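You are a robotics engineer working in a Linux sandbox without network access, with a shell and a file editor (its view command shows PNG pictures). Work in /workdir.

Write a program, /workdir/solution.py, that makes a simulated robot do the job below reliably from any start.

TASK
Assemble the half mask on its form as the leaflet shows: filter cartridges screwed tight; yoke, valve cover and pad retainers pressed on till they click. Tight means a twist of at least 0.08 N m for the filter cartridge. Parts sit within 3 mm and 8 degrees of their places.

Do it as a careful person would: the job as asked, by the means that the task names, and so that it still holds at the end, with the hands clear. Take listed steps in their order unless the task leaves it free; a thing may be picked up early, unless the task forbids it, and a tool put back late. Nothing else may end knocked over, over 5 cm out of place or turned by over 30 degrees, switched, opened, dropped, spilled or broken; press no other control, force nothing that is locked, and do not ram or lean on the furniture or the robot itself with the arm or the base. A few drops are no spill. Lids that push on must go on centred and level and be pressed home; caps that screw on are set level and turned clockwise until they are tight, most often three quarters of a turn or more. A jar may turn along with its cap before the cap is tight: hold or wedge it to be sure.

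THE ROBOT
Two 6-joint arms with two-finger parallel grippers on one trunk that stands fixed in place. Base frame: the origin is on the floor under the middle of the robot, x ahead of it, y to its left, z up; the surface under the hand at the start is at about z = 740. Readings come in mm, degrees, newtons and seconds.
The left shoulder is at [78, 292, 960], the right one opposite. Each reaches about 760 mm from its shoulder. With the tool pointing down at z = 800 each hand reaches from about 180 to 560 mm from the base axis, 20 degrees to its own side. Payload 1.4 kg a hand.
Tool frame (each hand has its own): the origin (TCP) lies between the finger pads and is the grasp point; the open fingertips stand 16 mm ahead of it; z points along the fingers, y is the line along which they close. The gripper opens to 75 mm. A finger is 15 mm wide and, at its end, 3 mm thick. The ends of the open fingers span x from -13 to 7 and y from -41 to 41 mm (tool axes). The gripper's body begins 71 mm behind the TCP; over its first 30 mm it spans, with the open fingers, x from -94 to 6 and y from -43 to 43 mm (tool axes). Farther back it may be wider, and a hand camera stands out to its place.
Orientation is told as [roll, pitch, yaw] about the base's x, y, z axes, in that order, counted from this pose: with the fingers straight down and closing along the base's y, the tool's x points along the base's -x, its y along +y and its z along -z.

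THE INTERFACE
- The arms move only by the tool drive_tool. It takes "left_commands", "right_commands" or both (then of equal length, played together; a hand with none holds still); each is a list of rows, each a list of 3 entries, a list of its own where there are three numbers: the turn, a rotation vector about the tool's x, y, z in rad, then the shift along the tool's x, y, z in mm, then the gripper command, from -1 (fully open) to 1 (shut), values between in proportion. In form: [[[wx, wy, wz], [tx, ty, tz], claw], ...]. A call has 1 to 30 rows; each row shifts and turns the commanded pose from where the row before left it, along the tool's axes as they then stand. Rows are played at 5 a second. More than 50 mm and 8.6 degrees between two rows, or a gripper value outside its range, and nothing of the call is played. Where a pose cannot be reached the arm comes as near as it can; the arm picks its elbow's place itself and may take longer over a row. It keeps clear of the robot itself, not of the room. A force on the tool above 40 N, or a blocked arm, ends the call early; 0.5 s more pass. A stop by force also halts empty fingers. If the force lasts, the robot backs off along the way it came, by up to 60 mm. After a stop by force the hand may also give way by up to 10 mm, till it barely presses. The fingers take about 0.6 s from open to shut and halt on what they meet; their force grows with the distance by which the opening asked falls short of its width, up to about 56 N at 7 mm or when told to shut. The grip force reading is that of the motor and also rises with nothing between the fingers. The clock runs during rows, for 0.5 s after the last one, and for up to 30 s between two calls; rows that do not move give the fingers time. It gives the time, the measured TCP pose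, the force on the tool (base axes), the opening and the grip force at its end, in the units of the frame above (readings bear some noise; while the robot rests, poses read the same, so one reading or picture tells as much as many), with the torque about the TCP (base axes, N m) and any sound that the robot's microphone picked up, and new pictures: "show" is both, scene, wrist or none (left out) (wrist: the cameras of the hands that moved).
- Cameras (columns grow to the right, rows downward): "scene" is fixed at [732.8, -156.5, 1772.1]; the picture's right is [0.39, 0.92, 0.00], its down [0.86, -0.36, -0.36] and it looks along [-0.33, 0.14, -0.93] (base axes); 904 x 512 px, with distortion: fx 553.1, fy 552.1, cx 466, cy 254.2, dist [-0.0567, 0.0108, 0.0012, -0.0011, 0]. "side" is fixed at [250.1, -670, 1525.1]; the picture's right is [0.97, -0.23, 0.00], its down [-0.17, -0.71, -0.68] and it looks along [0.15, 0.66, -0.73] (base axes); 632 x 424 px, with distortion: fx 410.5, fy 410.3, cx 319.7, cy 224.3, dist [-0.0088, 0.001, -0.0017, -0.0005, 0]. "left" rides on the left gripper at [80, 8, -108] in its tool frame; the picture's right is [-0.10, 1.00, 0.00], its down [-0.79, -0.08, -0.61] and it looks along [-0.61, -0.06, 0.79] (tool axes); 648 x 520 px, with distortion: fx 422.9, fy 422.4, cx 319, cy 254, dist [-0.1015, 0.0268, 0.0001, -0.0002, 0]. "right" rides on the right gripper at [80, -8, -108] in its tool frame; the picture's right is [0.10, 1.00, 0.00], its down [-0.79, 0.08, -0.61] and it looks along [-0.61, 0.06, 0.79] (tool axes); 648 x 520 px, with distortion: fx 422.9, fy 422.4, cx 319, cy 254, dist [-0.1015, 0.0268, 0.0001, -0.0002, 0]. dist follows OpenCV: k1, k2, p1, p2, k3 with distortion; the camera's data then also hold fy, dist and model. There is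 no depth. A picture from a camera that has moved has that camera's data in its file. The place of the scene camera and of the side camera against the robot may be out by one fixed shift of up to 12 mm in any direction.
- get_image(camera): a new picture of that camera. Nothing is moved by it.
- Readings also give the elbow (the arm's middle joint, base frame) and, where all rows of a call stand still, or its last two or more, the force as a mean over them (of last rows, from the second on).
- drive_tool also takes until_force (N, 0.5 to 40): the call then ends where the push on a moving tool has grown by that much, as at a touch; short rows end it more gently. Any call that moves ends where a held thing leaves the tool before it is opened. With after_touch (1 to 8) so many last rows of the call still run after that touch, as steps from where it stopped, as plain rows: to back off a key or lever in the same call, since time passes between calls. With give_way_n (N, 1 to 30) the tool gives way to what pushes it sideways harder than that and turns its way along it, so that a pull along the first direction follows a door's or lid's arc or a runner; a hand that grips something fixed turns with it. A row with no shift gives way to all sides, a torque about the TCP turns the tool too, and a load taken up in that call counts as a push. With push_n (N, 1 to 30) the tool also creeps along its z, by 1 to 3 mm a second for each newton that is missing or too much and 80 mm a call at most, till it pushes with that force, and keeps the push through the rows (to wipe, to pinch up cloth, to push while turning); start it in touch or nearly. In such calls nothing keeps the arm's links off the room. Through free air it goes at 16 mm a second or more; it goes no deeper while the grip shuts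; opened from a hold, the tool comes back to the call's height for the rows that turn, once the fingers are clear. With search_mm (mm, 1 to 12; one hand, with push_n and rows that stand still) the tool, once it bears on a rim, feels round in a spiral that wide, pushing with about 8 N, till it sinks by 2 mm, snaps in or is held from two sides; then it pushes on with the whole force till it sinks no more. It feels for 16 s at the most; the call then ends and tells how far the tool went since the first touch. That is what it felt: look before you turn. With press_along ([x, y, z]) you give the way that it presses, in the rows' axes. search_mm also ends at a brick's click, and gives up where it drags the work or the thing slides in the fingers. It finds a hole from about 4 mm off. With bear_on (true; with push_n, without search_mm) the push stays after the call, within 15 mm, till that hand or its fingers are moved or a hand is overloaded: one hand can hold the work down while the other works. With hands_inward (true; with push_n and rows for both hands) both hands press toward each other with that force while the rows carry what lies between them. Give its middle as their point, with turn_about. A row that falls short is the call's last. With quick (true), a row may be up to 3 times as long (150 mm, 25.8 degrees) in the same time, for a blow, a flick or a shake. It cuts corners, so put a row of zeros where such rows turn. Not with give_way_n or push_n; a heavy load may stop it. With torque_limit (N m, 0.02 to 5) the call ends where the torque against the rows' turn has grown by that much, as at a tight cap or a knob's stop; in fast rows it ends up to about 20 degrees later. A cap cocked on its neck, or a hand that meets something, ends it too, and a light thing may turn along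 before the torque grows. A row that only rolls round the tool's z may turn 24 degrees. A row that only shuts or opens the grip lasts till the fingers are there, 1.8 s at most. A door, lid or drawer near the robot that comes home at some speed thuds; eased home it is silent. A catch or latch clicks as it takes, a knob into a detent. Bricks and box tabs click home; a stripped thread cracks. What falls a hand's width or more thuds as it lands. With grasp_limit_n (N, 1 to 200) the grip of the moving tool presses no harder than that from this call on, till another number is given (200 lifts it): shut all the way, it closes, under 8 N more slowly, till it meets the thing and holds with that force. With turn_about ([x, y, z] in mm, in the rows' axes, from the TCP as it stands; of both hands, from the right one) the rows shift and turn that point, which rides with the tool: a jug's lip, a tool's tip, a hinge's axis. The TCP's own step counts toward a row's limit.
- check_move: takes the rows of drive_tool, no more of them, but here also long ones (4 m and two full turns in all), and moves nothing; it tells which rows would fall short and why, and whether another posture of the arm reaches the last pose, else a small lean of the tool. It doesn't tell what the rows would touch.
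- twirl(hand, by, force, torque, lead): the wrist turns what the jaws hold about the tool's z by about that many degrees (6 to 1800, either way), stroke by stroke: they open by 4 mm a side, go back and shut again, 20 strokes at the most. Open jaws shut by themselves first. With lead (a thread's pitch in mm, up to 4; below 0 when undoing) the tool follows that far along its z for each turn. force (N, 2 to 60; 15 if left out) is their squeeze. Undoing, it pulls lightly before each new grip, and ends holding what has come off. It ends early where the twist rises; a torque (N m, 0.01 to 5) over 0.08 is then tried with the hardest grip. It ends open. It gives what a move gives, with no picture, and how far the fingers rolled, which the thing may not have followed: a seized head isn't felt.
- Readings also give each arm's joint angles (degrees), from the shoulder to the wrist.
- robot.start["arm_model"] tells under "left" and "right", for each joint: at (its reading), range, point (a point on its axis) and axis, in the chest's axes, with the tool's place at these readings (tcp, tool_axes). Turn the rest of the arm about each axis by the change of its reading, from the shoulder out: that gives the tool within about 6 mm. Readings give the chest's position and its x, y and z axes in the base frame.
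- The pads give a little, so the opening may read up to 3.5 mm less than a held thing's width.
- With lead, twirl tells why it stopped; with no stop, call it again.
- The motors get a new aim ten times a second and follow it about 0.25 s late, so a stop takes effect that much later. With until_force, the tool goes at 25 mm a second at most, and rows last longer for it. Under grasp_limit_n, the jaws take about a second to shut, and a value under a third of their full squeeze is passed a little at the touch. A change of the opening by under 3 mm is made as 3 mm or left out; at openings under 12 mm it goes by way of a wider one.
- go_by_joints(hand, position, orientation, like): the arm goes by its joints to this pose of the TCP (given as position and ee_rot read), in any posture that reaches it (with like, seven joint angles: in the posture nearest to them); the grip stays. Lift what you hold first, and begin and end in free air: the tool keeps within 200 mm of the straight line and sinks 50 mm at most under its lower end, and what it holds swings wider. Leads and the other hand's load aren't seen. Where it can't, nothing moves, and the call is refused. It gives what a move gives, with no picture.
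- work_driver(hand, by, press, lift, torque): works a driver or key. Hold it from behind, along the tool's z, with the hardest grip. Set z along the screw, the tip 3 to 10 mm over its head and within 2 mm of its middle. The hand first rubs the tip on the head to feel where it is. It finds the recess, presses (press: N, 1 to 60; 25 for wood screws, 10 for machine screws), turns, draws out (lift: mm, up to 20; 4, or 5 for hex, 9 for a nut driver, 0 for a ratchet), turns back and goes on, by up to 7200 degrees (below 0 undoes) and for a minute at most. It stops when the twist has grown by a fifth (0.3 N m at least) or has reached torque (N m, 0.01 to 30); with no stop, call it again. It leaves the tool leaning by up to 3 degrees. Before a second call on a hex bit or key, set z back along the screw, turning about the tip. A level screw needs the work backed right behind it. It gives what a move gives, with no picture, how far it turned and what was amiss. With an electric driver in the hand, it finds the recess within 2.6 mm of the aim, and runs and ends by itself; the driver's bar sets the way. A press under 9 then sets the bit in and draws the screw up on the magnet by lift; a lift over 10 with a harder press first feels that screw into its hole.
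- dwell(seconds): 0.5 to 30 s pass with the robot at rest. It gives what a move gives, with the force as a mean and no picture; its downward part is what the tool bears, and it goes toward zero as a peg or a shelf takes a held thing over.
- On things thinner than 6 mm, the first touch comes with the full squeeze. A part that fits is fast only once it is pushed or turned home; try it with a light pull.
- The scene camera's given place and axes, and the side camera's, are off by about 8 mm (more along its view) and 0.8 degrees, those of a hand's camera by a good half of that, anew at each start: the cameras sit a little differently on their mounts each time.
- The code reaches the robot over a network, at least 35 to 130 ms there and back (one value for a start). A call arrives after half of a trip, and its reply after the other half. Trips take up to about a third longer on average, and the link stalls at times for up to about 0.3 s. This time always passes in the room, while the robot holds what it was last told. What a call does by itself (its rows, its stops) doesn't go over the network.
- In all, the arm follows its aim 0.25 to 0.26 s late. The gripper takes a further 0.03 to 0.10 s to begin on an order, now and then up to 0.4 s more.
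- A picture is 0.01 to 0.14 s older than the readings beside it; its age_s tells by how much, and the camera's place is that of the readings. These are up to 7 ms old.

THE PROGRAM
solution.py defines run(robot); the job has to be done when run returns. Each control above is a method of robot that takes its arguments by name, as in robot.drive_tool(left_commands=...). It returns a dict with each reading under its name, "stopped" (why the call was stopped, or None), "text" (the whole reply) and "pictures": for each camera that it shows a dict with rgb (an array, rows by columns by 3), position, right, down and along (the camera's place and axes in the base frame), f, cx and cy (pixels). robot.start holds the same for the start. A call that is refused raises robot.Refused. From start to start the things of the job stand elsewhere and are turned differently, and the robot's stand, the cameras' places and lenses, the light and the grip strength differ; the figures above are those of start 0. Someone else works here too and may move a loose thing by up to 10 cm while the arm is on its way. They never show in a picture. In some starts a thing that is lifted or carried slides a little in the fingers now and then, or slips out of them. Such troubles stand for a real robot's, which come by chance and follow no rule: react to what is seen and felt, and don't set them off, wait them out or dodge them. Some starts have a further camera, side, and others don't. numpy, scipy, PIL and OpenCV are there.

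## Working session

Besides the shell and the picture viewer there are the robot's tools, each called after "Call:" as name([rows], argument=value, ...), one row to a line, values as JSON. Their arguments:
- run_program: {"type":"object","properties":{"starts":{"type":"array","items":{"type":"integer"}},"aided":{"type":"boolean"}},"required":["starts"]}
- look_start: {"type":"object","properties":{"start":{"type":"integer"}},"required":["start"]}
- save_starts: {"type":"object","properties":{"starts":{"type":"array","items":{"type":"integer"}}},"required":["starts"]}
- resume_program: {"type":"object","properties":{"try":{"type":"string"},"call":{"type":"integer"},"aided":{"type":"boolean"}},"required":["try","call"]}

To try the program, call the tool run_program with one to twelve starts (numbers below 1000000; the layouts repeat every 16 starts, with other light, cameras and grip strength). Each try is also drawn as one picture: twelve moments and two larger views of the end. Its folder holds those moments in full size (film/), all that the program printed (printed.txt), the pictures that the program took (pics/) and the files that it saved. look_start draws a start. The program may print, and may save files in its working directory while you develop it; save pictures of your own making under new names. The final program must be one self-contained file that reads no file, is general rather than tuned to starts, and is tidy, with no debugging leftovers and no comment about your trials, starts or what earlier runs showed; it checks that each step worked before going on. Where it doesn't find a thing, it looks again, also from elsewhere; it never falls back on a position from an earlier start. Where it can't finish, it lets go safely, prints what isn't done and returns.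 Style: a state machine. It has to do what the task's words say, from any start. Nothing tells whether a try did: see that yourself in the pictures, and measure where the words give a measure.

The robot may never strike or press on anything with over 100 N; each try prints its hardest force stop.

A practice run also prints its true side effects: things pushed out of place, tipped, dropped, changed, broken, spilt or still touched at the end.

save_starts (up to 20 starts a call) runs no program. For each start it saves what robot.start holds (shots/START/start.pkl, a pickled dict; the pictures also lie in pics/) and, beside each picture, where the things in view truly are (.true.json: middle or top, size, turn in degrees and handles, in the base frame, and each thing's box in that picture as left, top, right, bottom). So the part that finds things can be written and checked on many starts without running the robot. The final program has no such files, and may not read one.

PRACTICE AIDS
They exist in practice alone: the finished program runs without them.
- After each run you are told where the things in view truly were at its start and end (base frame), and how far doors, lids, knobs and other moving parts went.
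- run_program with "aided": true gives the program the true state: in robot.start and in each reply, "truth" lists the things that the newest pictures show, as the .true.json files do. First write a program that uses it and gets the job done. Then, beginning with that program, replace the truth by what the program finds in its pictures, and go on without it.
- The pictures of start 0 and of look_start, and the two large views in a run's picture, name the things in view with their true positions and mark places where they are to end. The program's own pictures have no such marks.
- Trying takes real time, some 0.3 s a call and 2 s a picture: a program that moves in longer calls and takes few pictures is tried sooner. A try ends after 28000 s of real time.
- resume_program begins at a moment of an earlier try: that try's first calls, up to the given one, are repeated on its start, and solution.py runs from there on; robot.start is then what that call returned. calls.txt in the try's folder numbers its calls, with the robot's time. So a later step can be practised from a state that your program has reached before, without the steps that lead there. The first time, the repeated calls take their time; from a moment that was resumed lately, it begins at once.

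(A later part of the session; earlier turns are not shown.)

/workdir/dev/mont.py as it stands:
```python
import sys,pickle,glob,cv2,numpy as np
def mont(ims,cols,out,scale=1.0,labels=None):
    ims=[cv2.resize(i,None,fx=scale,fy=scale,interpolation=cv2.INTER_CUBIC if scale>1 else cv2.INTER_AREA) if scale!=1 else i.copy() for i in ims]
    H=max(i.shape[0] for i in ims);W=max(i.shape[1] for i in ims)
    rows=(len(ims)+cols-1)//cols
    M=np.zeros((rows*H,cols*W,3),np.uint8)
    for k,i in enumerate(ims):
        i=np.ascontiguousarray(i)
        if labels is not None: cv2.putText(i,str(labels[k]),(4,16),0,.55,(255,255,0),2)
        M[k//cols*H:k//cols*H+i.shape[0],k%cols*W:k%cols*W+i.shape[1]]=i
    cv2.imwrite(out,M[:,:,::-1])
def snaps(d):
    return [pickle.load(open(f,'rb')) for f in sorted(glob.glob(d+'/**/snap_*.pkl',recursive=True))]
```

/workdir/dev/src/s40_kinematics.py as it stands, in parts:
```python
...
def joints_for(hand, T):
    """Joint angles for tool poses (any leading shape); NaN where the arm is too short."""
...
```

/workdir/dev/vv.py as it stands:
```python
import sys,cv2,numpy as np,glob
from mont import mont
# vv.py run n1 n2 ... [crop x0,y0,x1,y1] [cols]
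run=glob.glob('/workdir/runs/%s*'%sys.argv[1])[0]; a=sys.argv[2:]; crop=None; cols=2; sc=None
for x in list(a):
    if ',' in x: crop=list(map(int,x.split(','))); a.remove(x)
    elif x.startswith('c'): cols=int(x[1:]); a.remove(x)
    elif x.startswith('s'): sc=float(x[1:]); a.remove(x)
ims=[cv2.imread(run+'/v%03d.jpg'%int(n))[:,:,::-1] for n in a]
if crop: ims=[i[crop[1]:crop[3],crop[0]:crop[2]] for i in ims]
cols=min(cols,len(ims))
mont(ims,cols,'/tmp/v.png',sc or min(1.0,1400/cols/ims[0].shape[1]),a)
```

```bash
cd /workdir; grep -v '^  v' runs/022*/log.txt | cut -c1-220; grep FAIL runs/022*/log.txt
```

```text
plan outlet valve 25.70474977437476 left 29.0 322.5
   rel [ 0.73 -1.83 23.27] lean 0.5 [([513.0, -20.0, 843.0], -55.0, 1, [835.0, 852.0])] [1.3, -1.5, 0.2]
   rel [ 0.69 -0.43  8.28] lean 0.5 [([513.0, -19.0, 828.0], -55.0, 1, [820.0, 837.0])] [1.7, -1.8, -0.3]
   rel [ 0.38 -0.23  7.28] lean 0.5 [([513.0, -19.0, 828.0], -55.0, 2, [820.0, 836.0])] [2.1, -0.6, 0.3]
   rel [ 1.82 -0.97 -0.25] lean 1.9 [([514.0, -19.0, 820.0], -55.0, 1, [812.0, 829.0])] [2.0, -0.6, 2.0]
INSPECT outlet valve [ 0.95 -0.22 -0.54] [([514.0, -19.0, 820.0], -55.0, 0, [812.0, 828.0])] [([554.0, -20.0, 783.0], -90.0, 0, [750.0, 817.0])]
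plan inlet valve 24.758379018825295 left 32.0 0.0
   rel [ 2.46 -2.96 22.67] lean 0.9 [([556.0, 20.0, 843.0], 134.0, 1, [835.0, 852.0])] [1.8, -1.4, -0.2]
   rel [3.14 1.34 8.57] lean 0.8 [([557.0, 23.0, 829.0], 134.0, 2, [821.0, 838.0])] [-2.6, 1.9, -1.7]
   rel [ 3.68 -0.13  8.63] lean 0.1 [([558.0, 22.0, 829.0], 133.0, 2, [821.0, 838.0])] [2.0, -0.5, -0.1]
   rel [2.   0.87 3.98] lean 0.3 [([556.0, 23.0, 825.0], 133.0, 3, [816.0, 833.0])] [4.3, -2.2, 0.1]
   rel [1.07 1.44 3.89] lean 0.7 [([555.0, 24.0, 825.0], 133.0, 3, [816.0, 833.0])] [0.8, 0.1, -0.4]
   rel [1.1  0.32 5.44] lean 1.0 [([555.0, 23.0, 826.0], 133.0, 3, [817.0, 835.0])] [0.7, 0.0, -0.9]
   rel [ 6.1  -2.43  4.59] lean 1.9 [([560.0, 20.0, 824.0], 133.0, 1, [816.0, 833.0])] [2.5, -1.9, 0.5]
   rel [ 3.32 -1.21 13.37] lean 1.0 [([557.0, 21.0, 834.0], 133.0, 2, [825.0, 842.0])] [2.7, -1.0, -0.5]
   rel [1.64 0.24 8.78] lean 0.8 [([555.0, 22.0, 829.0], 133.0, 2, [821.0, 838.0])] [-2.3, 1.1, -0.8]
   rel [ 2.16 -0.35  8.43] lean 0.7 [([556.0, 22.0, 829.0], 133.0, 2, [821.0, 838.0])] [3.1, -2.8, -0.5]
   rel [1.05 0.14 5.13] lean 0.9 [([555.0, 22.0, 826.0], 133.0, 2, [817.0, 834.0])] [3.5, -2.5, 0.3]
   rel [0.93 1.01 6.85] lean 0.5 [([555.0, 23.0, 827.0], 133.0, 2, [819.0, 836.0])] [0.5, 0.8, -0.2]
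   rel [ 3.1  -0.09  8.53] lean 0.7 [([557.0, 22.0, 830.0], 133.0, 2, [821.0, 838.0])] [1.1, -0.7, 1.2]
   rel [ 4.13 -1.18  3.82] lean 0.2 [([558.0, 21.0, 824.0], 133.0, 1, [816.0, 833.0])] [2.2, -0.9, 3.3]
   rel [ 0.88 -0.24  8.74] lean 0.5 [([554.0, 22.0, 830.0], 133.0, 2, [821.0, 838.0])] [2.4, -2.2, 0.3]
   rel [0.17 0.38 5.77] lean 0.1 [([554.0, 23.0, 827.0], 133.0, 2, [818.0, 835.0])] [-9.9, 5.7, -1.4]
   rel [ 3.32 -0.43  0.23] lean 11.8 [([556.0, 22.0, 820.0], 133.0, 2, [812.0, 828.0])] [-1.6, 0.1, -0.2]
   rel [-0.27 -1.16  8.04] lean 10.7 [([553.0, 22.0, 828.0], 133.0, 10, [818.0, 838.0])] [2.0, -0.7, -0.4]
   rel [2.78 0.2  8.65] lean 1.6 [([557.0, 23.0, 829.0], 133.0, 1, [821.0, 837.0])] [-5.5, 2.9, -0.2]
   rel [2.09 0.34 4.27] lean 0.6 [([557.0, 23.0, 825.0], 133.0, 2, [816.0, 833.0])] [3.3, -1.2, 0.5]
   rel [1.73 1.54 3.95] lean 1.0 [([556.0, 23.0, 825.0], 133.0, 2, [816.0, 833.0])] [-11.2, 6.0, -0.1]
   rel [ 3.34 -0.31  7.72] lean 1.3 [([558.0, 22.0, 828.0], 133.0, 2, [820.0, 837.0])] [-1.4, 1.3, 0.6]
   rel [ 0.49 -0.58  5.29] lean 0.9 [([555.0, 22.0, 826.0], 132.0, 2, [817.0, 834.0])] [-2.3, 1.0, -0.7]
   rel [ 2.57 -1.88  0.68] lean 8.8 [([557.0, 20.0, 821.0], 132.0, 1, [812.0, 829.0])] [0.2, -0.4, 0.5]
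   rel [1.01 1.63 9.86] lean 8.0 [([556.0, 24.0, 830.0], 132.0, 7, [820.0, 839.0])] [-8.8, 5.7, -0.5]
   rel [1.68 1.34 6.36] lean 0.9 [([557.0, 23.0, 826.0], 132.0, 1, [818.0, 835.0])] [-0.5, 0.4, 0.2]
   rel [ 3.26 -0.68 10.33] lean 0.6 [([559.0, 21.0, 830.0], 132.0, 1, [822.0, 839.0])] [-3.9, 3.1, -1.1]
   rel [1.6  0.5  7.57] lean 0.8 [([557.0, 22.0, 828.0], 132.0, 2, [819.0, 836.0])] [2.2, -1.0, 0.7]
   rel [2.13 0.02 8.01] lean 1.0 [([558.0, 22.0, 828.0], 132.0, 2, [820.0, 836.0])] [1.6, -0.3, -0.1]
   rel [1.24 0.79 6.27] lean 1.0 [([557.0, 22.0, 827.0], 132.0, 2, [818.0, 835.0])] [-4.2, 2.5, -0.6]
   rel [ 3.78 -0.62  4.82] lean 0.7 [([559.0, 21.0, 825.0], 132.0, 1, [817.0, 833.0])] [1.3, -1.0, 2.9]
INSPECT inlet valve [0.56 0.48 0.32] [([557.0, 21.0, 820.0], 133.0, 0, [812.0, 828.0])] [([554.0, -20.0, 783.0], -90.0, 0, [750.0, 817.0])]
plan inlet valve 19.796125461865063 left 38.0 322.5
   rel [ 1.21 -1.91 23.29] lean 0.2 [([555.0, -61.0, 844.0], -142.0, 1, [835.0, 852.0])] [-6.1, 3.2, -0.3]
   rel [ 2.07 -2.23  9.19] lean 0.7 [([555.0, -61.0, 829.0], -142.0, 1, [821.0, 837.0])] [11.7, -7.5, 0.4]
   rel [ 0.65 -2.01  5.4 ] lean 0.7 [([555.0, -59.0, 825.0], -142.0, 1, [817.0, 834.0])] [11.2, -7.8, -2.0]
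   rel [ 2.53 -0.54  9.15] lean 0.5 [([556.0, -59.0, 830.0], -142.0, 1, [821.0, 838.0])] [-5.6, 3.9, 0.3]
   rel [ 1.15 -0.16  4.08] lean 1.1 [([555.0, -59.0, 824.0], -142.0, 2, [816.0, 833.0])] [-1.1, 0.2, -1.3]
   rel [ 1.26 -1.12  6.78] lean 1.5 [([555.0, -60.0, 827.0], -142.0, 3, [819.0, 836.0])] [-4.8, 3.7, -0.5]
   rel [ 7.07 -7.26  5.02] lean 1.4 [([561.0, -66.0, 825.0], -143.0, 0, [817.0, 833.0])] [3.5, -2.8, 1.1]
   rel [ 1.07 -0.12  6.76] lean 0.5 [([555.0, -58.0, 827.0], -142.0, 1, [819.0, 836.0])] [-2.6, 0.5, -0.1]
   rel [0.21 0.22 6.01] lean 0.7 [([554.0, -58.0, 826.0], -142.0, 1, [818.0, 835.0])] [-5.2, 3.9, -1.5]
   rel [ 3.61 -1.12  0.1 ] lean 0.6 [([557.0, -60.0, 820.0], -142.0, 1, [812.0, 829.0])] [-2.6, 3.0, 0.6]
INSPECT inlet valve None [([558.0, -60.0, 820.0], -140.0, 0, [812.0, 828.0])] [([554.0, -20.0, 783.0], -89.0, 0, [750.0, 817.0])]
== saved valves call 328 cpu 25 wall 306
plan valve cover 24.482490501108668 left 29.0 330.0
   rel [ 0.82 -1.09 26.41] lean 0.4 [([513.0, -21.0, 847.0], -135.0, 1, [835.0, 860.0])] [0.7, -1.2, 0.4]
   rel [ 0.53  0.22 10.14] lean 0.6 [([513.0, -20.0, 831.0], -135.0, 1, [819.0, 844.0])] [-9.1, 7.2, -0.8]
   rel [ 3.58 -2.46  7.64] lean 0.2 [([516.0, -22.0, 829.0], -135.0, 1, [816.0, 842.0])] [1.4, -0.6, 2.1]
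   rel [ 0.52 -0.18 11.03] lean 0.3 [([513.0, -20.0, 832.0], -135.0, 1, [819.0, 845.0])] [1.1, -1.6, -0.6]
   rel [ 0.17 -0.37  8.8 ] lean 0.4 [([512.0, -20.0, 830.0], -135.0, 1, [817.0, 843.0])] [3.4, -2.4, 0.8]
   rel [-0.41 -0.36 10.73] lean 0.5 [([512.0, -20.0, 832.0], -135.0, 1, [819.0, 845.0])] [-0.4, 0.0, 0.0]
   rel [ 2.84 -1.73  5.74] lean 1.0 [([515.0, -21.0, 827.0], -135.0, 3, [813.0, 840.0])] [-0.9, 0.0, 1.9]
   rel [ 2.79 -0.04 13.07] lean 1.2 [([514.0, -20.0, 834.0], -135.0, 2, [821.0, 848.0])] [-5.9, 3.7, -0.5]
   rel [ 1.7  -1.38 10.42] lean 0.6 [([513.0, -21.0, 832.0], -135.0, 3, [818.0, 846.0])] [-3.7, 2.1, -0.4]
   rel [ 0.15 -1.59  8.69] lean 1.0 [([513.0, -21.0, 830.0], -135.0, 2, [816.0, 843.0])] [-5.9, 5.8, -1.0]
   rel [ 1.35 -1.22 11.71] lean 1.3 [([513.0, -21.0, 833.0], -135.0, 2, [820.0, 846.0])] [-3.5, 4.2, -1.2]
   rel [ 2.58 -0.23 11.82] lean 0.5 [([514.0, -21.0, 833.0], -135.0, 3, [820.0, 847.0])] [-3.0, 2.4, -2.6]
   rel [ 1.82 -0.61 12.65] lean 1.5 [([513.0, -20.0, 834.0], -135.0, 3, [820.0, 848.0])] [2.6, -1.4, 0.1]
   rel [ 2.57 -1.48  0.91] lean 2.4 [([515.0, -21.0, 823.0], -135.0, 3, [809.0, 836.0])] [-1.2, 1.3, 1.3]
INSPECT valve cover None [([514.0, -20.0, 822.0], -136.0, 0, [809.0, 834.0])] [([554.0, -20.0, 783.0], -89.0, 0, [750.0, 817.0])]
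push tilt 17.0 right
INSPECT valve cover [0.1  0.32 0.88] [([514.0, -20.0, 822.0], -136.0, 0, [809.0, 834.0])] [([554.0, -20.0, 783.0], -89.0, 0, [750.0, 817.0])]
INSPECT valve cover [0.14 0.37 0.88] [([514.0, -20.0, 822.0], -136.0, 0, [809.0, 834.0])] [([554.0, -20.0, 783.0], -89.0, 0, [750.0, 817.0])]
PRESS 4 [6.8, 5.0, 7.0] [ 0.06  2.49 -0.02  1.03 -0.16  0.06] 
PRESS 7 [2.0, 1.6, 8.4] [ 0.16  3.89 -0.55  2.48  0.14  0.13] 
PRESS 10 [-2.4, -1.0, 8.9] [ 0.14  4.1   1.52  1.86 -0.14 -0.13] 
PRESS 13 [2.1, 0.8, 14.8] [0.11 5.48 1.45 2.82 0.17 0.28] 
  t=673 reply {'heard': 'snap'}
PRESS 16 [-0.4, 0.0, 15.2] [ 0.05  6.72  1.41  3.67 -0.07  0.17] snap
INSPECT valve cover [ 0.17 -0.09 -0.28] [([514.0, -21.0, 821.0], -136.0, 0, [808.0, 833.0])] [([554.0, -20.0, 783.0], -89.0, 0, [750.0, 817.0])]
== saved cover call 402 cpu 35 wall 435
plan cartridge 23.836500141775225 right 29.0 315.0
   rel [-2.08 -1.21 22.2 ] lean 0.6 [([554.0, -62.0, 850.0], -30.0, 0, [832.0, 868.0])] [-2.3, -1.9, -1.1]
   rel [-3.42 -1.6  10.32] lean 0.5 [([553.0, -62.0, 838.0], -30.0, 0, [820.0, 856.0])] [-7.8, -5.2, -1.4]
   rel [-1.87 -1.76 11.72] lean 0.4 [([554.0, -62.0, 839.0], -30.0, 0, [821.0, 857.0])] [0.2, 0.1, -0.5]
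   rel [-1.37 -3.03  9.9 ] lean 0.6 [([554.0, -62.0, 837.0], -30.0, 0, [819.0, 855.0])] [-7.6, -4.3, -1.9]
   rel [-3.18 -2.68  9.89] lean 0.7 [([553.0, -62.0, 837.0], -30.0, 0, [819.0, 855.0])] [3.4, 2.1, -0.9]
   rel [-1.02 -1.39 11.35] lean 0.4 [([555.0, -61.0, 838.0], -30.0, 0, [820.0, 857.0])] [-3.6, -2.6, -2.1]
   rel [-2.42 -1.81  7.82] lean 0.2 [([554.0, -62.0, 835.0], -30.0, 0, [817.0, 853.0])] [-0.9, -0.8, 3.3]
   rel [-1.17 -1.51 16.82] lean 0.5 [([554.0, -62.0, 844.0], -30.0, 0, [826.0, 862.0])] [3.9, 2.1, 0.5]
   rel [-1.52 -1.73 13.13] lean 0.3 [([554.0, -62.0, 840.0], -30.0, 0, [822.0, 858.0])] [1.3, 0.6, 0.5]
   rel [-1.04 -1.1  16.7 ] lean 0.4 [([555.0, -61.0, 844.0], -30.0, 0, [826.0, 862.0])] [-3.2, -2.6, -0.8]
   rel [-3.26 -1.74  9.99] lean 0.6 [([553.0, -62.0, 837.0], -30.0, 0, [819.0, 855.0])] [2.6, 0.9, -0.4]
   rel [-2.   -0.84 12.89] lean 0.4 [([554.0, -61.0, 840.0], -30.0, 0, [822.0, 858.0])] [2.4, 0.8, -0.2]
   rel [ 0.06 -0.23 12.59] lean 0.3 [([556.0, -60.0, 840.0], -30.0, 0, [822.0, 858.0])] [-3.3, -1.9, -3.2]
   rel [-0.19 -0.02  4.81] lean 0.6 [([556.0, -60.0, 832.0], -31.0, 0, [814.0, 850.0])] [1.5, 0.9, 1.8]
== saved cart call 443 cpu 43 wall 514
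INSPECT cartridge [ 0.75 -0.08  5.04] [([556.0, -60.0, 832.0], -31.0, 0, [814.0, 850.0])] [([554.0, -20.0, 783.0], -90.0, 0, [750.0, 817.0])]
== saved rest call 446 cpu 43 wall 519
  v063 see facepiece FAIL score 0.54 n 392 surprise 3.2 sd [0.12 0.08 0.2 ] at [553.83 -24.85 749.95] -0.4 drift [-0.17  0.07  0.08]
  v084 see valve cover FAIL score 0.53 n 159 surprise 0.9 sd [0.13 0.12 0.52] at [513.78 -24.56 809.86] 0.0 drift [-0.48 -0.63 -0.18]
```

```bash
cd /workdir/dev; cat > t12.py <<'E'
exec(open('dv2.py').read())
M=pickle.load(open(glob.glob('/workdir/runs/%s*/mot.pkl'%sys.argv[1])[0],'rb'))
a,b=int(sys.argv[2]),int(sys.argv[3]); prev=None
for i,(h,aim,read,F,tq,ja,w,ff,st) in enumerate(M):
    q=joints_for(h,read)
    if a<=i<b: print(i,h[0],q[1:4].round(1),'dq',(q-prev).round(2),'aim-read',(joints_for(h,aim)-q).round(2),(aim-read)[:3,3].round(1),F)
    prev=q
print(len(M))
E
python t12.py 022 27 62; python t12.py 022 150 175
```

```text
27 l [ 33.3 120.8  -5.7] dq [-0.16  0.07 -0.08 -0.09 -0.09 -0.13] aim-read [ 0.16 -0.55  0.32  0.32  0.09  0.13] [-2.  -0.3  1.8] [-1.8, -0.5, 0.8]
28 l [ 33.3 120.8  -5.7] dq [-0.03 -0.    0.01  0.   -0.    0.48] aim-read [ 0.18 -0.39  0.35  0.12  0.    0.27] [-2.1 -0.8  1. ] [-4.2, 0.9, 2.4]
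29 l [ 33.3 120.9  -5.7] dq [-0.07 -0.01  0.06 -0.05 -0.04 -0.23] aim-read [ 0.29 -0.38  0.29  0.17  0.04  0.23] [-2.1 -1.5  1.1] [-0.3, 0.9, 1.0]
30 l [ 33.3 120.8  -5.7] dq [ 0.01  0.04 -0.07  0.04 -0.1  -0.33] aim-read [ 0.29 -0.42  0.36  0.13  0.1   0.33] [-2.3 -1.3  1.1] [-2.1, 0.7, 1.0]
31 l [ 33.3 120.9  -5.8] dq [ 0.   -0.02  0.1  -0.08  0.02  0.51] aim-read [ 0.18 -0.4   0.25  0.21 -0.02  0.32] [-1.8 -1.   1.3] [-1.6, 0.8, 0.7]
32 l [ 33.4 120.9  -5.9] dq [-0.07  0.09  0.01 -0.1   0.02  0.02] aim-read [ 0.07 -0.5   0.21  0.29 -0.02 -0.02] [-1.  -0.2  2.1] [-1.6, 0.6, 0.8]
33 l [ 33.4 120.8  -5.7] dq [ 0.05  0.05 -0.12  0.17 -0.02 -0.04] aim-read [ 0.04 -0.56  0.33  0.12  0.02  0.04] [-1.   0.1  2.2] [-4.5, 1.0, 2.6]
34 l [ 33.4 120.9  -5.8] dq [-0.04 -0.07  0.08 -0.11  0.02  0.05] aim-read [ 0.04 -0.48  0.25  0.23 -0.02 -0.05] [-1.1  0.   1.9] [-0.9, 0.5, -0.6]
35 l [ 33.4 120.9  -5.8] dq [ 0.04  0.   -0.    0.   -0.03 -0.05] aim-read [ 0.05 -0.49  0.25  0.23  0.03  0.05] [-1.1  0.1  1.9] [-1.0, 0.8, -0.1]
36 l [ 33.4 120.5  -5.6] dq [-0.15  0.05 -0.33  0.18 -0.03 -0.04] aim-read [ 0.2  -0.52  0.55  0.07  0.03  0.04] [-2.8 -0.5  1.1] [-2.2, -0.2, 0.2]
37 l [ 33.5 120.7  -5.8] dq [ 0.11  0.08  0.16 -0.13 -0.05 -0.25] aim-read [ 0.1  -0.6   0.39  0.18  0.05  0.25] [-1.7 -0.2  2.1] [-1.4, 1.1, 0.2]
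38 l [ 33.5 120.7  -5.8] dq [ 0.07 -0.02  0.01  0.01  0.04  0.06] aim-read [ 0.03 -0.57  0.38  0.19 -0.04 -0.06] [-1.5  0.3  2. ] [-1.4, 1.0, 0.8]
39 l [ 33.5 120.9  -5.9] dq [-0.09 -0.02  0.15 -0.13 -0.05 -0.07] aim-read [ 0.09 -0.55  0.23  0.31  0.05  0.07] [-1.1 -0.2  2.3] [1.2, -0.3, 0.1]
40 l [ 33.4 120.7  -5.7] dq [ 0.02 -0.08 -0.18  0.16  0.1   0.02] aim-read [ 0.07 -0.47  0.41  0.16 -0.06  0.06] [-2.1  0.   1.2] [-1.7, -0.1, -0.5]
41 l [ 29.7 119.6  -1. ] dq [-0.09 -3.65 -1.09  4.74  0.01  0.01] aim-read [ 0.09 -0.54  0.18  0.36 -0.01 -0.01] [-1.2 -0.3  2.4] [0.1, -0.5, -0.7]
42 l [55.5 53.6 40.3] dq [  9.8   25.8  -65.97  41.3    4.65   7.89] aim-read [ 0.03 -1.06  1.67 -0.62 -0.03  0.15] [-2.8  1.1  1.4] [1.8, -1.4, -0.2]
43 l [56.6 54.6 38.9] dq [-0.29  1.09  0.99 -1.38 -0.   -0.22] aim-read [ 0.16 -0.69  0.79  0.03  0.    0.22] [-2.8 -0.3  2. ] [-2.6, 1.9, -1.7]
44 l [58.1 51.4 41.4] dq [ 0.13  1.53 -3.21  2.49  0.05 -0.11] aim-read [ 0.14 -1.19  1.95 -0.77 -0.05  0.11] [-3.6  0.2  1.3] [2.0, -0.5, -0.1]
45 l [57.9 52.8 40.4] dq [-0.01 -0.21  1.41 -1.01 -0.06 -0.26] aim-read [ 0.18 -0.87  0.26  0.5   0.06  0.26] [-2.  -0.9  6.3] [4.3, -2.2, 0.1]
46 l [57.9 52.8 40.6] dq [ 0.1  -0.03  0.04  0.19  0.04 -0.08] aim-read [ 0.06 -0.93  0.42  0.12 -0.04  0.08] [-0.7 -0.4  6.4] [0.8, 0.1, -0.4]
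47 l [58.  52.3 41. ] dq [ 0.08  0.09 -0.51  0.42 -0.01 -0.02] aim-read [ 0.09 -0.94  0.78 -0.24  0.01  0.02] [-1.  -0.4  4.8] [0.7, 0.0, -0.9]
48 l [57.1 55.  37.2] dq [ 0.02 -0.85  2.69 -3.85 -0.05 -0.24] aim-read [ 0.22 -0.63  1.65 -0.27  0.05  0.24] [-5.6  0.7 -3.1] [2.5, -1.9, 0.5]
49 l [57.2 52.3 40.9] dq [-0.31  0.04 -2.67  3.7  -0.63  0.81] aim-read [ 0.01 -0.55  0.92  0.09 -0.28  0.21] [-3.5  0.8 -0.2] [2.7, -1.0, -0.5]
50 l [57.  53.8 39.8] dq [ 0.4  -0.22  1.47 -1.05  1.24 -0.08] aim-read [ 0.04 -0.68  0.94 -0.36 -0.05  0.08] [-1.6  0.2  1.6] [-2.3, 1.1, -0.8]
51 l [57.6 52.5 40.8] dq [ 0.    0.66 -1.33  0.98  0.08 -0.16] aim-read [ 0.09 -0.46  0.47  0.19 -0.08  0.16] [-2.3 -0.1  1.4] [3.1, -2.8, -0.5]
52 l [57.5 53.5 40. ] dq [-0.06 -0.11  0.97 -0.77 -0.04 -0.05] aim-read [ 0.12 -0.64  0.03  0.52  0.04  0.05] [-1.4 -0.6  5.3] [3.5, -2.5, 0.3]
53 l [57.4 53.3 40.4] dq [-0.15 -0.13 -0.17  0.38 -0.28  0.05] aim-read [-0.05 -0.7   0.65 -0.29 -0.53 -0.05] [-0.8 -0.7  3.4] [0.5, 0.8, -0.2]
54 l [57.5 52.8 40.4] dq [ 0.07  0.12 -0.49 -0.04 -0.08 -0.22] aim-read [ 0.07 -0.96  1.43 -0.5   0.08  0.22] [-2.5  0.7  1.6] [1.1, -0.7, 1.2]
55 l [57.3 54.5 38.2] dq [ 0.04 -0.16  1.7  -2.15 -0.09 -0.25] aim-read [0.26 0.57 0.62 0.11 0.09 0.25] [-5.2  0.1 -9.1] [2.2, -0.9, 3.3]
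56 l [56.3 55.1 38.9] dq [ 0.15 -1.07  0.65  0.65  0.31  0.57] aim-read [-0.08 -0.73  0.33  0.18 -0.22  0.09] [-0.6  0.5  4.8] [2.4, -2.2, 0.3]
57 l [56.8 54.7 39.3] dq [ 0.    0.57 -0.47  0.42  0.16  0.03] aim-read [-0.   -0.29 -0.53  0.77 -0.16 -0.03] [-0.3 -0.3  4.8] [-9.9, 5.7, -1.4]
58 l [57.4 55.3 37.7] dq [ 0.01  0.54  0.64 -1.58  0.14 -0.18] aim-read [ 0.19 -0.    0.93 -0.37 -0.14  0.18] [-3.7 -0.6 -4.8] [-1.6, 0.1, -0.2]
59 l [45.4 80.5 12.8] dq [ -0.43 -11.97  25.23 -24.92  -1.3    0.73] aim-read [ 0.06 -0.81  0.27  0.35  0.01  0.2 ] [-1.2 -0.1  5.3] [2.0, -0.7, -0.4]
60 l [50.4 68.9 25.3] dq [ -0.23   5.01 -11.66  12.52   0.23  -0.16] aim-read [  0.13   4.69 -11.49  11.81  -0.23   0.16] [-1.3 -1.6  3.8] [-7.8, 4.1, 0.0]
61 l [55.8 56.5 37.1] dq [  0.11   5.42 -12.42  11.82   0.02   0.03] aim-read [ 0.02 -0.73  0.93 -0.01 -0.25  0.14] [-2.9  0.5  1.6] [-5.5, 2.9, -0.2]
189
150 l [55.5 58.3 39.2] dq [ 0.02  0.62 -0.33  0.22 -0.05 -0.07] aim-read [-0.19 -0.46  0.98 -0.18 -0.59  0.36] [-2.4  1.6 -1.1] [-2.6, 1.7, -0.7]
151 l [55.2 53.5 44.3] dq [ 0.   -0.27 -4.78  5.06  0.05 -0.08] aim-read [-0.   -0.84  1.09 -0.27 -0.05  0.08] [-1.9  1.2  2. ] [-3.2, 1.9, 0.4]
152 l [-12.6 120.2  53.2] dq [-60.2  -67.8   66.73   8.88 -11.95 -22.52] aim-read [-0.79 -0.09 -0.12  0.41 -0.48 -0.5 ] [-2.1  1.8  0.7] [-3.9, -0.9, -3.0]
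153 r [-13.3 121.1  51. ] dq [ 0.68 -0.73  0.93 -2.22  0.48 -2.48] aim-read [ 0.28 -0.   -0.03  0.12  0.32  0.29] [-0.1  0.7  0.1] [0.0, 0.7, 1.5]
154 r [61.1 37.2 63.1] dq [ 55.26  74.41 -83.93  12.14   1.66   3.93] aim-read [ 0.05  1.2  -2.03  0.95 -0.02 -0.  ] [ 1.2  1.4 -1.4] [1.7, 0.7, 0.9]
155 r [61.8 37.7 61.8] dq [ 0.03  0.72  0.49 -1.31  0.01  0.03] aim-read [ 0.09  0.01  0.58 -0.55 -0.01 -0.03] [-0.5  0.8 -2.7] [-4.6, -3.5, -0.9]
156 r [61.5 39.7 60. ] dq [ 0.13 -0.31  1.97 -1.76  0.04  0.12] aim-read [ 0.15 -0.13  0.46 -0.57 -0.04 -0.12] [-0.1  1.6 -0.7] [3.5, 2.4, 1.6]
157 r [61. 41. 59.] dq [-0.27 -0.51  1.28 -0.98 -0.16 -0.44] aim-read [ 0.06  2.49 -0.02  1.03 -0.16  0.06] [ -8.5  -4.1 -22.8] [6.8, 5.0, 7.0]
158 r [60.7 41.7 58.5] dq [ 0.25 -0.3   0.79 -0.58  0.11  0.33] aim-read [ 0.16  3.89 -0.55  2.48  0.14  0.13] [-14.5  -8.  -33.1] [2.0, 1.6, 8.4]
159 r [61.6 40.3 59.5] dq [-0.14  0.89 -1.47  1.08 -0.12 -0.14] aim-read [ 0.14  4.1   1.52  1.86 -0.14 -0.13] [-20.8 -11.5 -44.1] [-2.4, -1.0, 8.9]
160 r [61.3 41.  59. ] dq [ 0.19 -0.28  0.67 -0.49  0.09 -0.01] aim-read [0.11 5.48 1.45 2.82 0.17 0.28] [-26.8 -16.5 -55.6] [2.1, 0.8, 14.8]
161 r [61.2 41.6 58.7] dq [-0.28 -0.14  0.64 -0.39 -0.16  0.11] aim-read [ 0.05  6.72  1.41  3.67 -0.07  0.17] [-33.1 -20.2 -65.7] [-0.4, 0.0, 15.2]
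162 r [61.4 40.3 59.7] dq [ 0.17  0.2  -1.3   1.08  0.23 -0.21] aim-read [ 0.22  0.66 -0.49  0.12  0.09 -0.01] [-0.7  1.6 -3.6] [-2.9, -2.4, 0.1]
163 r [62.7 32.5 66.3] dq [ 0.08  1.28 -7.76  6.59 -0.01  0.26] aim-read [-0.04  0.54 -1.24  0.66 -0.1  -0.07] [0.8 0.3 0.8] [6.9, 3.3, -0.6]
164 r [62.5 33.  66.2] dq [-0.15 -0.16  0.44 -0.17 -0.11 -0.05] aim-read [ 0.11  0.7  -1.68  0.83  0.01 -0.02] [0.7 1.6 1.4] [1.7, 1.7, 0.4]
165 r [  5.7 132.   12. ] dq [  9.44 -56.74  98.99 -54.17   1.54   2.62] aim-read [-0.05 -0.07 -0.08  0.02  0.    0.01] [0.6 0.2 0.8] [-2.1, -1.2, 0.8]
166 r [ 14.2 136.1  -0.7] dq [  0.47   8.41   4.12 -12.64   0.04  -0.11] aim-read [ 0.13  0.17 -0.28 -0.01 -0.04  0.11] [0.5 1.8 0.3] [-0.3, 0.2, -0.3]
167 r [ 14.2 136.   -0.6] dq [ 0.14  0.05 -0.07  0.02  0.02  0.03] aim-read [ 0.03  0.11 -0.2  -0.02 -0.02 -0.03] [0.8 1.  0.3] [-0.4, -1.0, -1.3]
168 r [ 19.3 137.1  -6.6] dq [-0.12  5.05  1.05 -5.91 -0.16 -0.27] aim-read [ 0.3   0.11  0.03 -0.25  0.16  0.27] [-0.7  1.5 -0.4] [-0.2, 1.4, -3.2]
169 r [ 19.4 137.1  -6.5] dq [-0.12  0.1   0.02  0.   -0.16  0.59] aim-read [ 0.23 -0.01  0.01 -0.25  0.16  0.36] [-0.   1.6  0.4] [2.0, 4.7, -2.2]
170 r [ 19.4 137.1  -6.8] dq [ 0.03  0.    0.03 -0.24 -0.24 -0.24] aim-read [ 0.19 -0.   -0.03 -0.01  0.24  0.24] [-0.2  0.7  0.2] [0.1, 0.5, 0.9]
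171 r [ 19.3 137.1  -6.6] dq [ 0.03 -0.05 -0.01  0.16  0.11  0.02] aim-read [ 0.16  0.05 -0.02 -0.17  0.12  0.21] [-0.   1.1  0.1] [1.2, 0.9, -0.7]
172 r [ 14.3 135.8   0.3] dq [-0.17 -5.06 -1.34  6.89 -0.04 -0.06] aim-read [ 0.17  0.17 -0.28 -0.4   0.04  0.06] [1.7 2.9 0.8] [-0.2, -0.2, -0.1]
173 r [51.5 56.9 45.7] dq [-12.85  37.2  -78.88  45.45  14.96  29.03] aim-read [ 0.05 -0.   -1.15  0.7   0.13  0.14] [1.8 1.3 5.7] [-2.3, -1.9, -1.1]
174 r [51.6 59.3 43.2] dq [ 0.01  0.19  2.42 -2.5  -0.   -0.05] aim-read [-0.01 -0.06 -0.73  0.07  0.    0.05] [2.8 1.5 4.5] [-7.8, -5.2, -1.4]
189
```

```bash
cd /workdir/dev; python - <<'E'
import pickle,glob
last=None
for f in sorted(glob.glob('/workdir/runs/022*/v*.pkl')):
    d=pickle.load(open(f,'rb'))
    t=[(x['centre'],x['tilt']) for x in d['truth'] if 'inlet' in x['name'] and abs(x['centre'][1]-20)<20]
    if t and t!=last: print(f[-7:],d['hand'],d['load'],t,d['tool'][:3,3].round())
    last=t or last
E
python vv.py 022 62 63 84 90 250,150,1050,800
```

```text
015.pkl left inlet valve [([556.0, 20.0, 843.0], 1)] [558.  16. 857.]
016.pkl left inlet valve [([557.0, 23.0, 829.0], 2)] [558.  17. 843.]
017.pkl left inlet valve [([558.0, 22.0, 829.0], 2)] [559.  16. 844.]
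018.pkl left inlet valve [([556.0, 23.0, 825.0], 3)] [557.  17. 839.]
019.pkl left inlet valve [([555.0, 24.0, 825.0], 3)] [556.  17. 839.]
020.pkl left inlet valve [([555.0, 23.0, 826.0], 3)] [556.  16. 840.]
021.pkl left inlet valve [([560.0, 20.0, 824.0], 1)] [560.  14. 839.]
022.pkl left inlet valve [([557.0, 21.0, 834.0], 2)] [559.  16. 849.]
023.pkl left inlet valve [([555.0, 22.0, 829.0], 2)] [556.  16. 844.]
024.pkl left inlet valve [([556.0, 22.0, 829.0], 2)] [557.  16. 844.]
025.pkl left inlet valve [([555.0, 22.0, 826.0], 2)] [556.  17. 840.]
026.pkl left inlet valve [([555.0, 23.0, 827.0], 2)] [556.  17. 842.]
027.pkl left inlet valve [([557.0, 22.0, 830.0], 2)] [557.  15. 844.]
028.pkl left inlet valve [([558.0, 21.0, 824.0], 1)] [559.  15. 838.]
029.pkl left inlet valve [([554.0, 22.0, 830.0], 2)] [555.  16. 845.]
030.pkl left inlet valve [([554.0, 23.0, 827.0], 2)] [555.  17. 841.]
031.pkl left inlet valve [([556.0, 22.0, 820.0], 2)] [557.  16. 834.]
032.pkl left inlet valve [([553.0, 22.0, 828.0], 10)] [552.  19. 843.]
033.pkl left inlet valve [([557.0, 23.0, 829.0], 1)] [558.  16. 844.]
034.pkl left inlet valve [([557.0, 23.0, 825.0], 2)] [558.  16. 840.]
035.pkl left inlet valve [([556.0, 23.0, 825.0], 2)] [557.  17. 839.]
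036.pkl left inlet valve [([558.0, 22.0, 828.0], 2)] [558.  15. 843.]
037.pkl left inlet valve [([555.0, 22.0, 826.0], 2)] [556.  16. 841.]
038.pkl left inlet valve [([557.0, 20.0, 821.0], 1)] [558.  14. 835.]
039.pkl left inlet valve [([556.0, 24.0, 830.0], 7)] [554.  19. 844.]
040.pkl left inlet valve [([557.0, 23.0, 826.0], 1)] [557.  16. 842.]
041.pkl left inlet valve [([559.0, 21.0, 830.0], 1)] [559.  15. 845.]
042.pkl left inlet valve [([557.0, 22.0, 828.0], 2)] [557.  15. 843.]
043.pkl left inlet valve [([558.0, 22.0, 828.0], 2)] [558.  15. 843.]
044.pkl left inlet valve [([557.0, 22.0, 827.0], 2)] [557.  16. 841.]
045.pkl left inlet valve [([559.0, 21.0, 825.0], 1)] [559.  14. 839.]
046.pkl left None [([557.0, 21.0, 820.0], 0)] [559.  15. 869.]
059.pkl left inlet valve [([557.0, 20.0, 820.0], 0)] [559. -67. 839.]
060.pkl left inlet valve [([557.0, 19.0, 820.0], 0)] [554. -62. 841.]
063.pkl left None [([556.0, 20.0, 820.0], 0)] [559. -67. 859.]
105.pkl right cartridge [([550.0, 14.0, 822.0], 95)] [552. -65. 852.]
106.pkl right None [([549.0, 14.0, 822.0], 95)] [550. -68. 874.]
```

View /tmp/v.png

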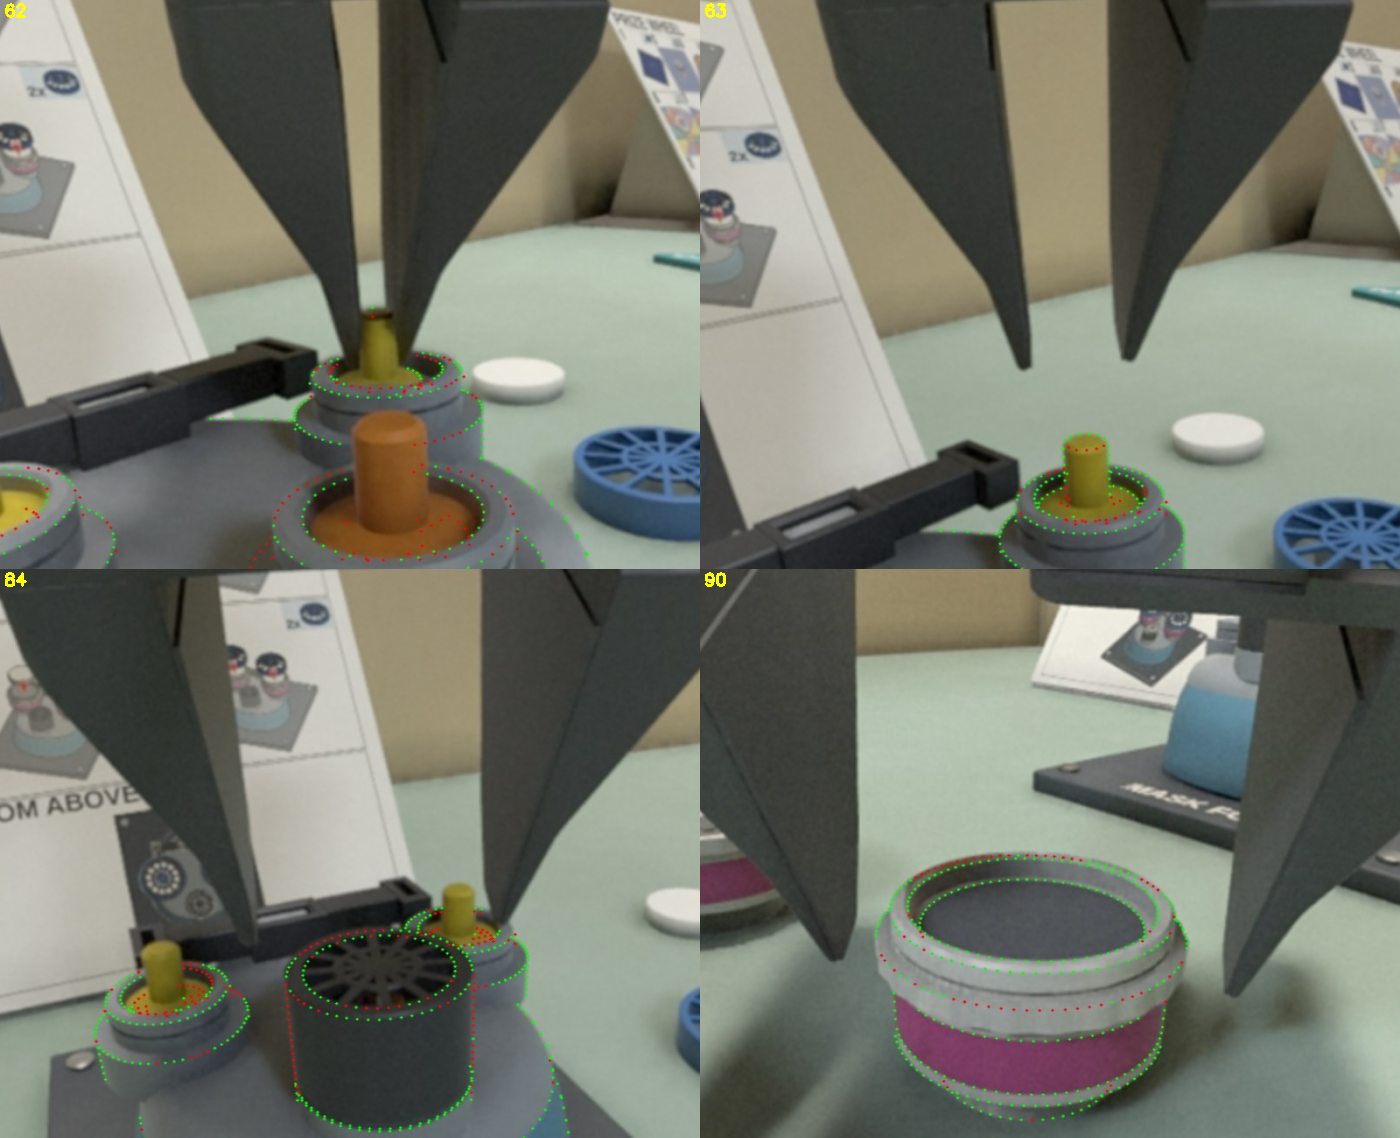

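```bash
cd /workdir/dev; python vv.py 022 85 86 87 93 94 97 100 104 105 c3 150,150,1150,950
```

```text
(no output)
```

View /tmp/v.png

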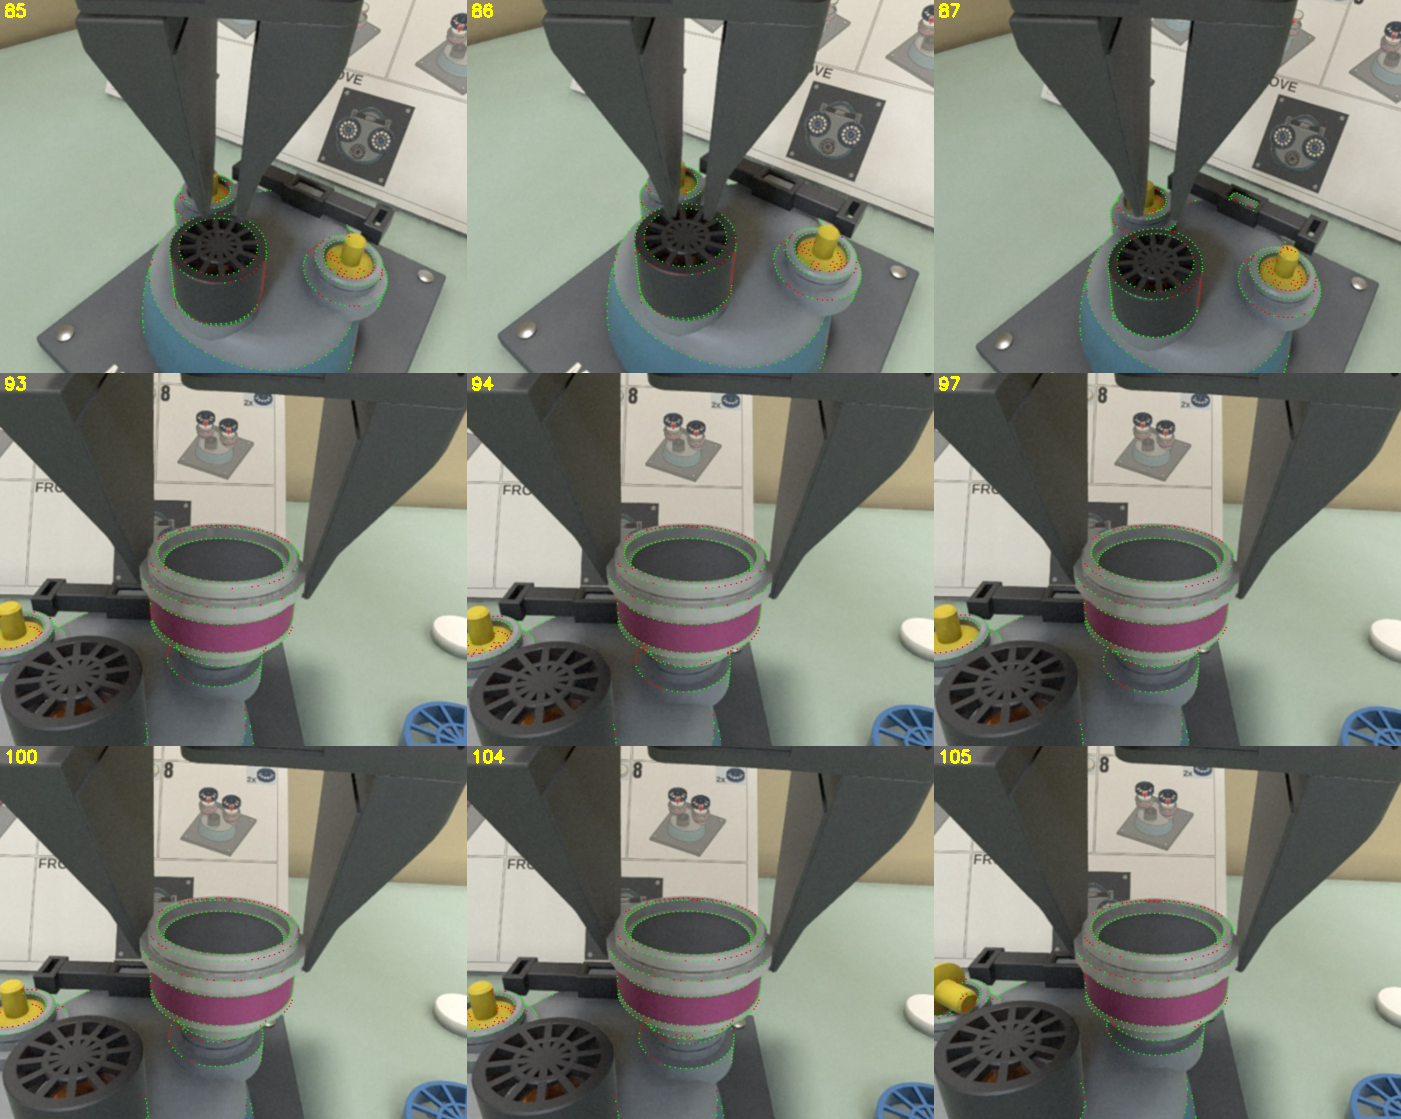

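```bash
cd /workdir/dev; grep -E 'v10[3-6]' ../runs/022*/log.txt | cut -c1-200; python - <<'E'
import pickle,glob
for n in (103,104,105,106):
    d=pickle.load(open(glob.glob('/workdir/runs/022*/v%03d.pkl'%n)[0],'rb'))
    print(n,[(x['name'],x['centre'],x['yaw'],x['tilt']) for x in d['truth'] if abs(x['centre'][1]+20)<60])
print(d['truth'][0])
E
tail -12 ../runs/022*/calls.txt; python t12.py 022 183 189
```

```text
  v103 see facepiece OK score 0.62 n 268 surprise 1.2 sd [0.15 0.11 0.26] at [553.68 -25.09 750.08] -0.3 drift [-0.39  0.24 -0.19]
  v103 load cartridge OK score 0.81 n 339 surprise 0.2 sd [0.11 0.06 0.27] moved [-0.   -0.01 -0.  ] [ 0.   -0.02 -0.  ] w 56.9
  v104 see facepiece OK score 0.61 n 258 surprise 0.9 sd [0.16 0.16 0.28] at [553.68 -25.1  750.09] -0.2 drift [-0.12  0.64 -0.27]
  v104 load cartridge OK score 0.80 n 338 surprise 0.2 sd [0.11 0.06 0.27] moved [-0.   -0.   -0.01] [ 0.01 -0.02 -0.01] w 56.9
  v105 see facepiece OK score 0.68 n 231 surprise 0.7 sd [0.15 0.15 0.24] at [553.69 -25.11 750.07] -0.2 drift [-0.5   0.96  0.35]
  v105 load cartridge OK score 0.79 n 342 surprise 1.2 sd [0.11 0.06 0.27] moved [ 0.5  -0.38  0.42] [ 0.67  0.77 -0.37] w 56.9
  v106 see facepiece OK score 0.65 n 192 surprise 0.9 sd [0.21 0.19 0.35] at [553.69 -25.13 750.05] -0.2 drift [-0.47  1.59  0.3 ]
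  v106 see cartridge OK score 0.79 n 355 surprise 1.4 sd [0.11 0.07 0.29] at [555.99 -65.32 813.07] 0.0 drift [-0.89  1.45 -0.35]
103 [('mask facepiece', [554.0, -20.0, 783.0], -89.0, 0), ('inlet valve', [556.0, 20.0, 820.0], 148.0, 0), ('inlet valve', [557.0, -60.0, 820.0], -140.0, 0), ('outlet valve', [514.0, -21.0, 820.0], -51.0, 0), ('valve cover', [514.0, -21.0, 821.0], -136.0, 0), ('strap yoke', [595.0, -19.0, 808.0], 91.0, 0), ('filter cartridge', [302.0, 35.0, 758.0], 129.0, 0), ('filter cartridge', [554.0, -61.0, 840.0], -30.0, 0)]
104 [('mask facepiece', [554.0, -20.0, 783.0], -89.0, 0), ('inlet valve', [556.0, 20.0, 820.0], 148.0, 0), ('inlet valve', [557.0, -60.0, 820.0], -140.0, 0), ('outlet valve', [514.0, -21.0, 820.0], -51.0, 0), ('valve cover', [514.0, -21.0, 821.0], -136.0, 0), ('strap yoke', [595.0, -19.0, 808.0], 91.0, 0), ('filter cartridge', [302.0, 35.0, 758.0], 129.0, 0), ('filter cartridge', [556.0, -60.0, 840.0], -30.0, 0)]
105 [('mask facepiece', [554.0, -20.0, 784.0], -90.0, 0), ('inlet valve', [550.0, 14.0, 822.0], 154.0, 95), ('inlet valve', [556.0, -60.0, 820.0], -135.0, 0), ('outlet valve', [514.0, -19.0, 820.0], -48.0, 0), ('valve cover', [514.0, -20.0, 821.0], -136.0, 0), ('strap yoke', [595.0, -20.0, 808.0], 91.0, 0), ('filter cartridge', [302.0, 35.0, 758.0], 129.0, 0), ('filter cartridge', [556.0, -60.0, 832.0], -31.0, 0)]
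106 [('mask facepiece', [554.0, -20.0, 783.0], -90.0, 0), ('inlet valve', [549.0, 14.0, 822.0], 154.0, 95), ('inlet valve', [556.0, -60.0, 820.0], -135.0, 0), ('outlet valve', [514.0, -20.0, 820.0], -48.0, 0), ('valve cover', [514.0, -20.0, 821.0], -136.0, 0), ('strap yoke', [595.0, -20.0, 808.0], 91.0, 0), ('filter cartridge', [302.0, 35.0, 758.0], 129.0, 0), ('filter cartridge', [556.0, -60.0, 832.0], -31.0, 0)]
{'name': 'mask facepiece', 'centre': [554.0, -20.0, 783.0], 'size': [118.0, 133.0, 67.0], 'yaw': -90.0, 'tilt': 0, 'foot_top_z': [750.0, 817.0]}
435 732.6 s get_image
436 734.9 s drive_tool
437 734.9 s get_image
438 737.6 s drive_tool
439 737.6 s get_image
440 739.9 s drive_tool
441 740.0 s get_image
442 743.6 s drive_tool
443 743.7 s get_image
444 745.5 s drive_tool
445 748.7 s drive_tool
446 748.8 s get_image
183 r [51.6 59.5 42.9] dq [ 0.02 -0.3   2.03 -1.69 -0.12 -0.14] aim-read [ 0.01  0.26 -1.32  0.62  0.12  0.14] [2.7 1.4 4.2] [2.6, 0.9, -0.4]
184 r [51.8 58.4 43.7] dq [ 0.    0.21 -1.04  0.72  0.    0.06] aim-read [-0.    0.07 -0.35 -0.1  -0.   -0.06] [1.6 0.9 1.5] [2.4, 0.8, -0.2]
185 r [52.1 58.  43.7] dq [-0.09  0.3  -0.47 -0.   -0.08 -0.13] aim-read [ 0.09 -0.21  0.05 -0.04  0.08  0.13] [-0.1  0.8  1.7] [-3.3, -1.9, -3.2]
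186 r [51.8 60.4 41. ] dq [-0.04 -0.3   2.47 -2.69 -0.09  0.16] aim-read [ 0.04  0.94 -0.22 -0.03  0.09 -0.16] [-0.6 -0.3 -7.4] [1.5, 0.9, 1.8]
187 r [52.1 60.3 41.1] dq [-0.06  0.26 -0.14  0.11 -0.03  0.01] aim-read [ 0.1   0.69 -0.08 -0.13  0.12 -0.17] [-0.6  0.2 -5.7] [0.6, 1.0, 0.9]
188 r [51.1 56.7 46.1] dq [-0.12 -1.02 -3.61  5.03  0.07  0.01] aim-read [ 0.12  0.19 -0.59  0.01 -0.07 -0.01] [1.4 2.3 1.5] [-11.5, -6.8, -2.1]
189
```

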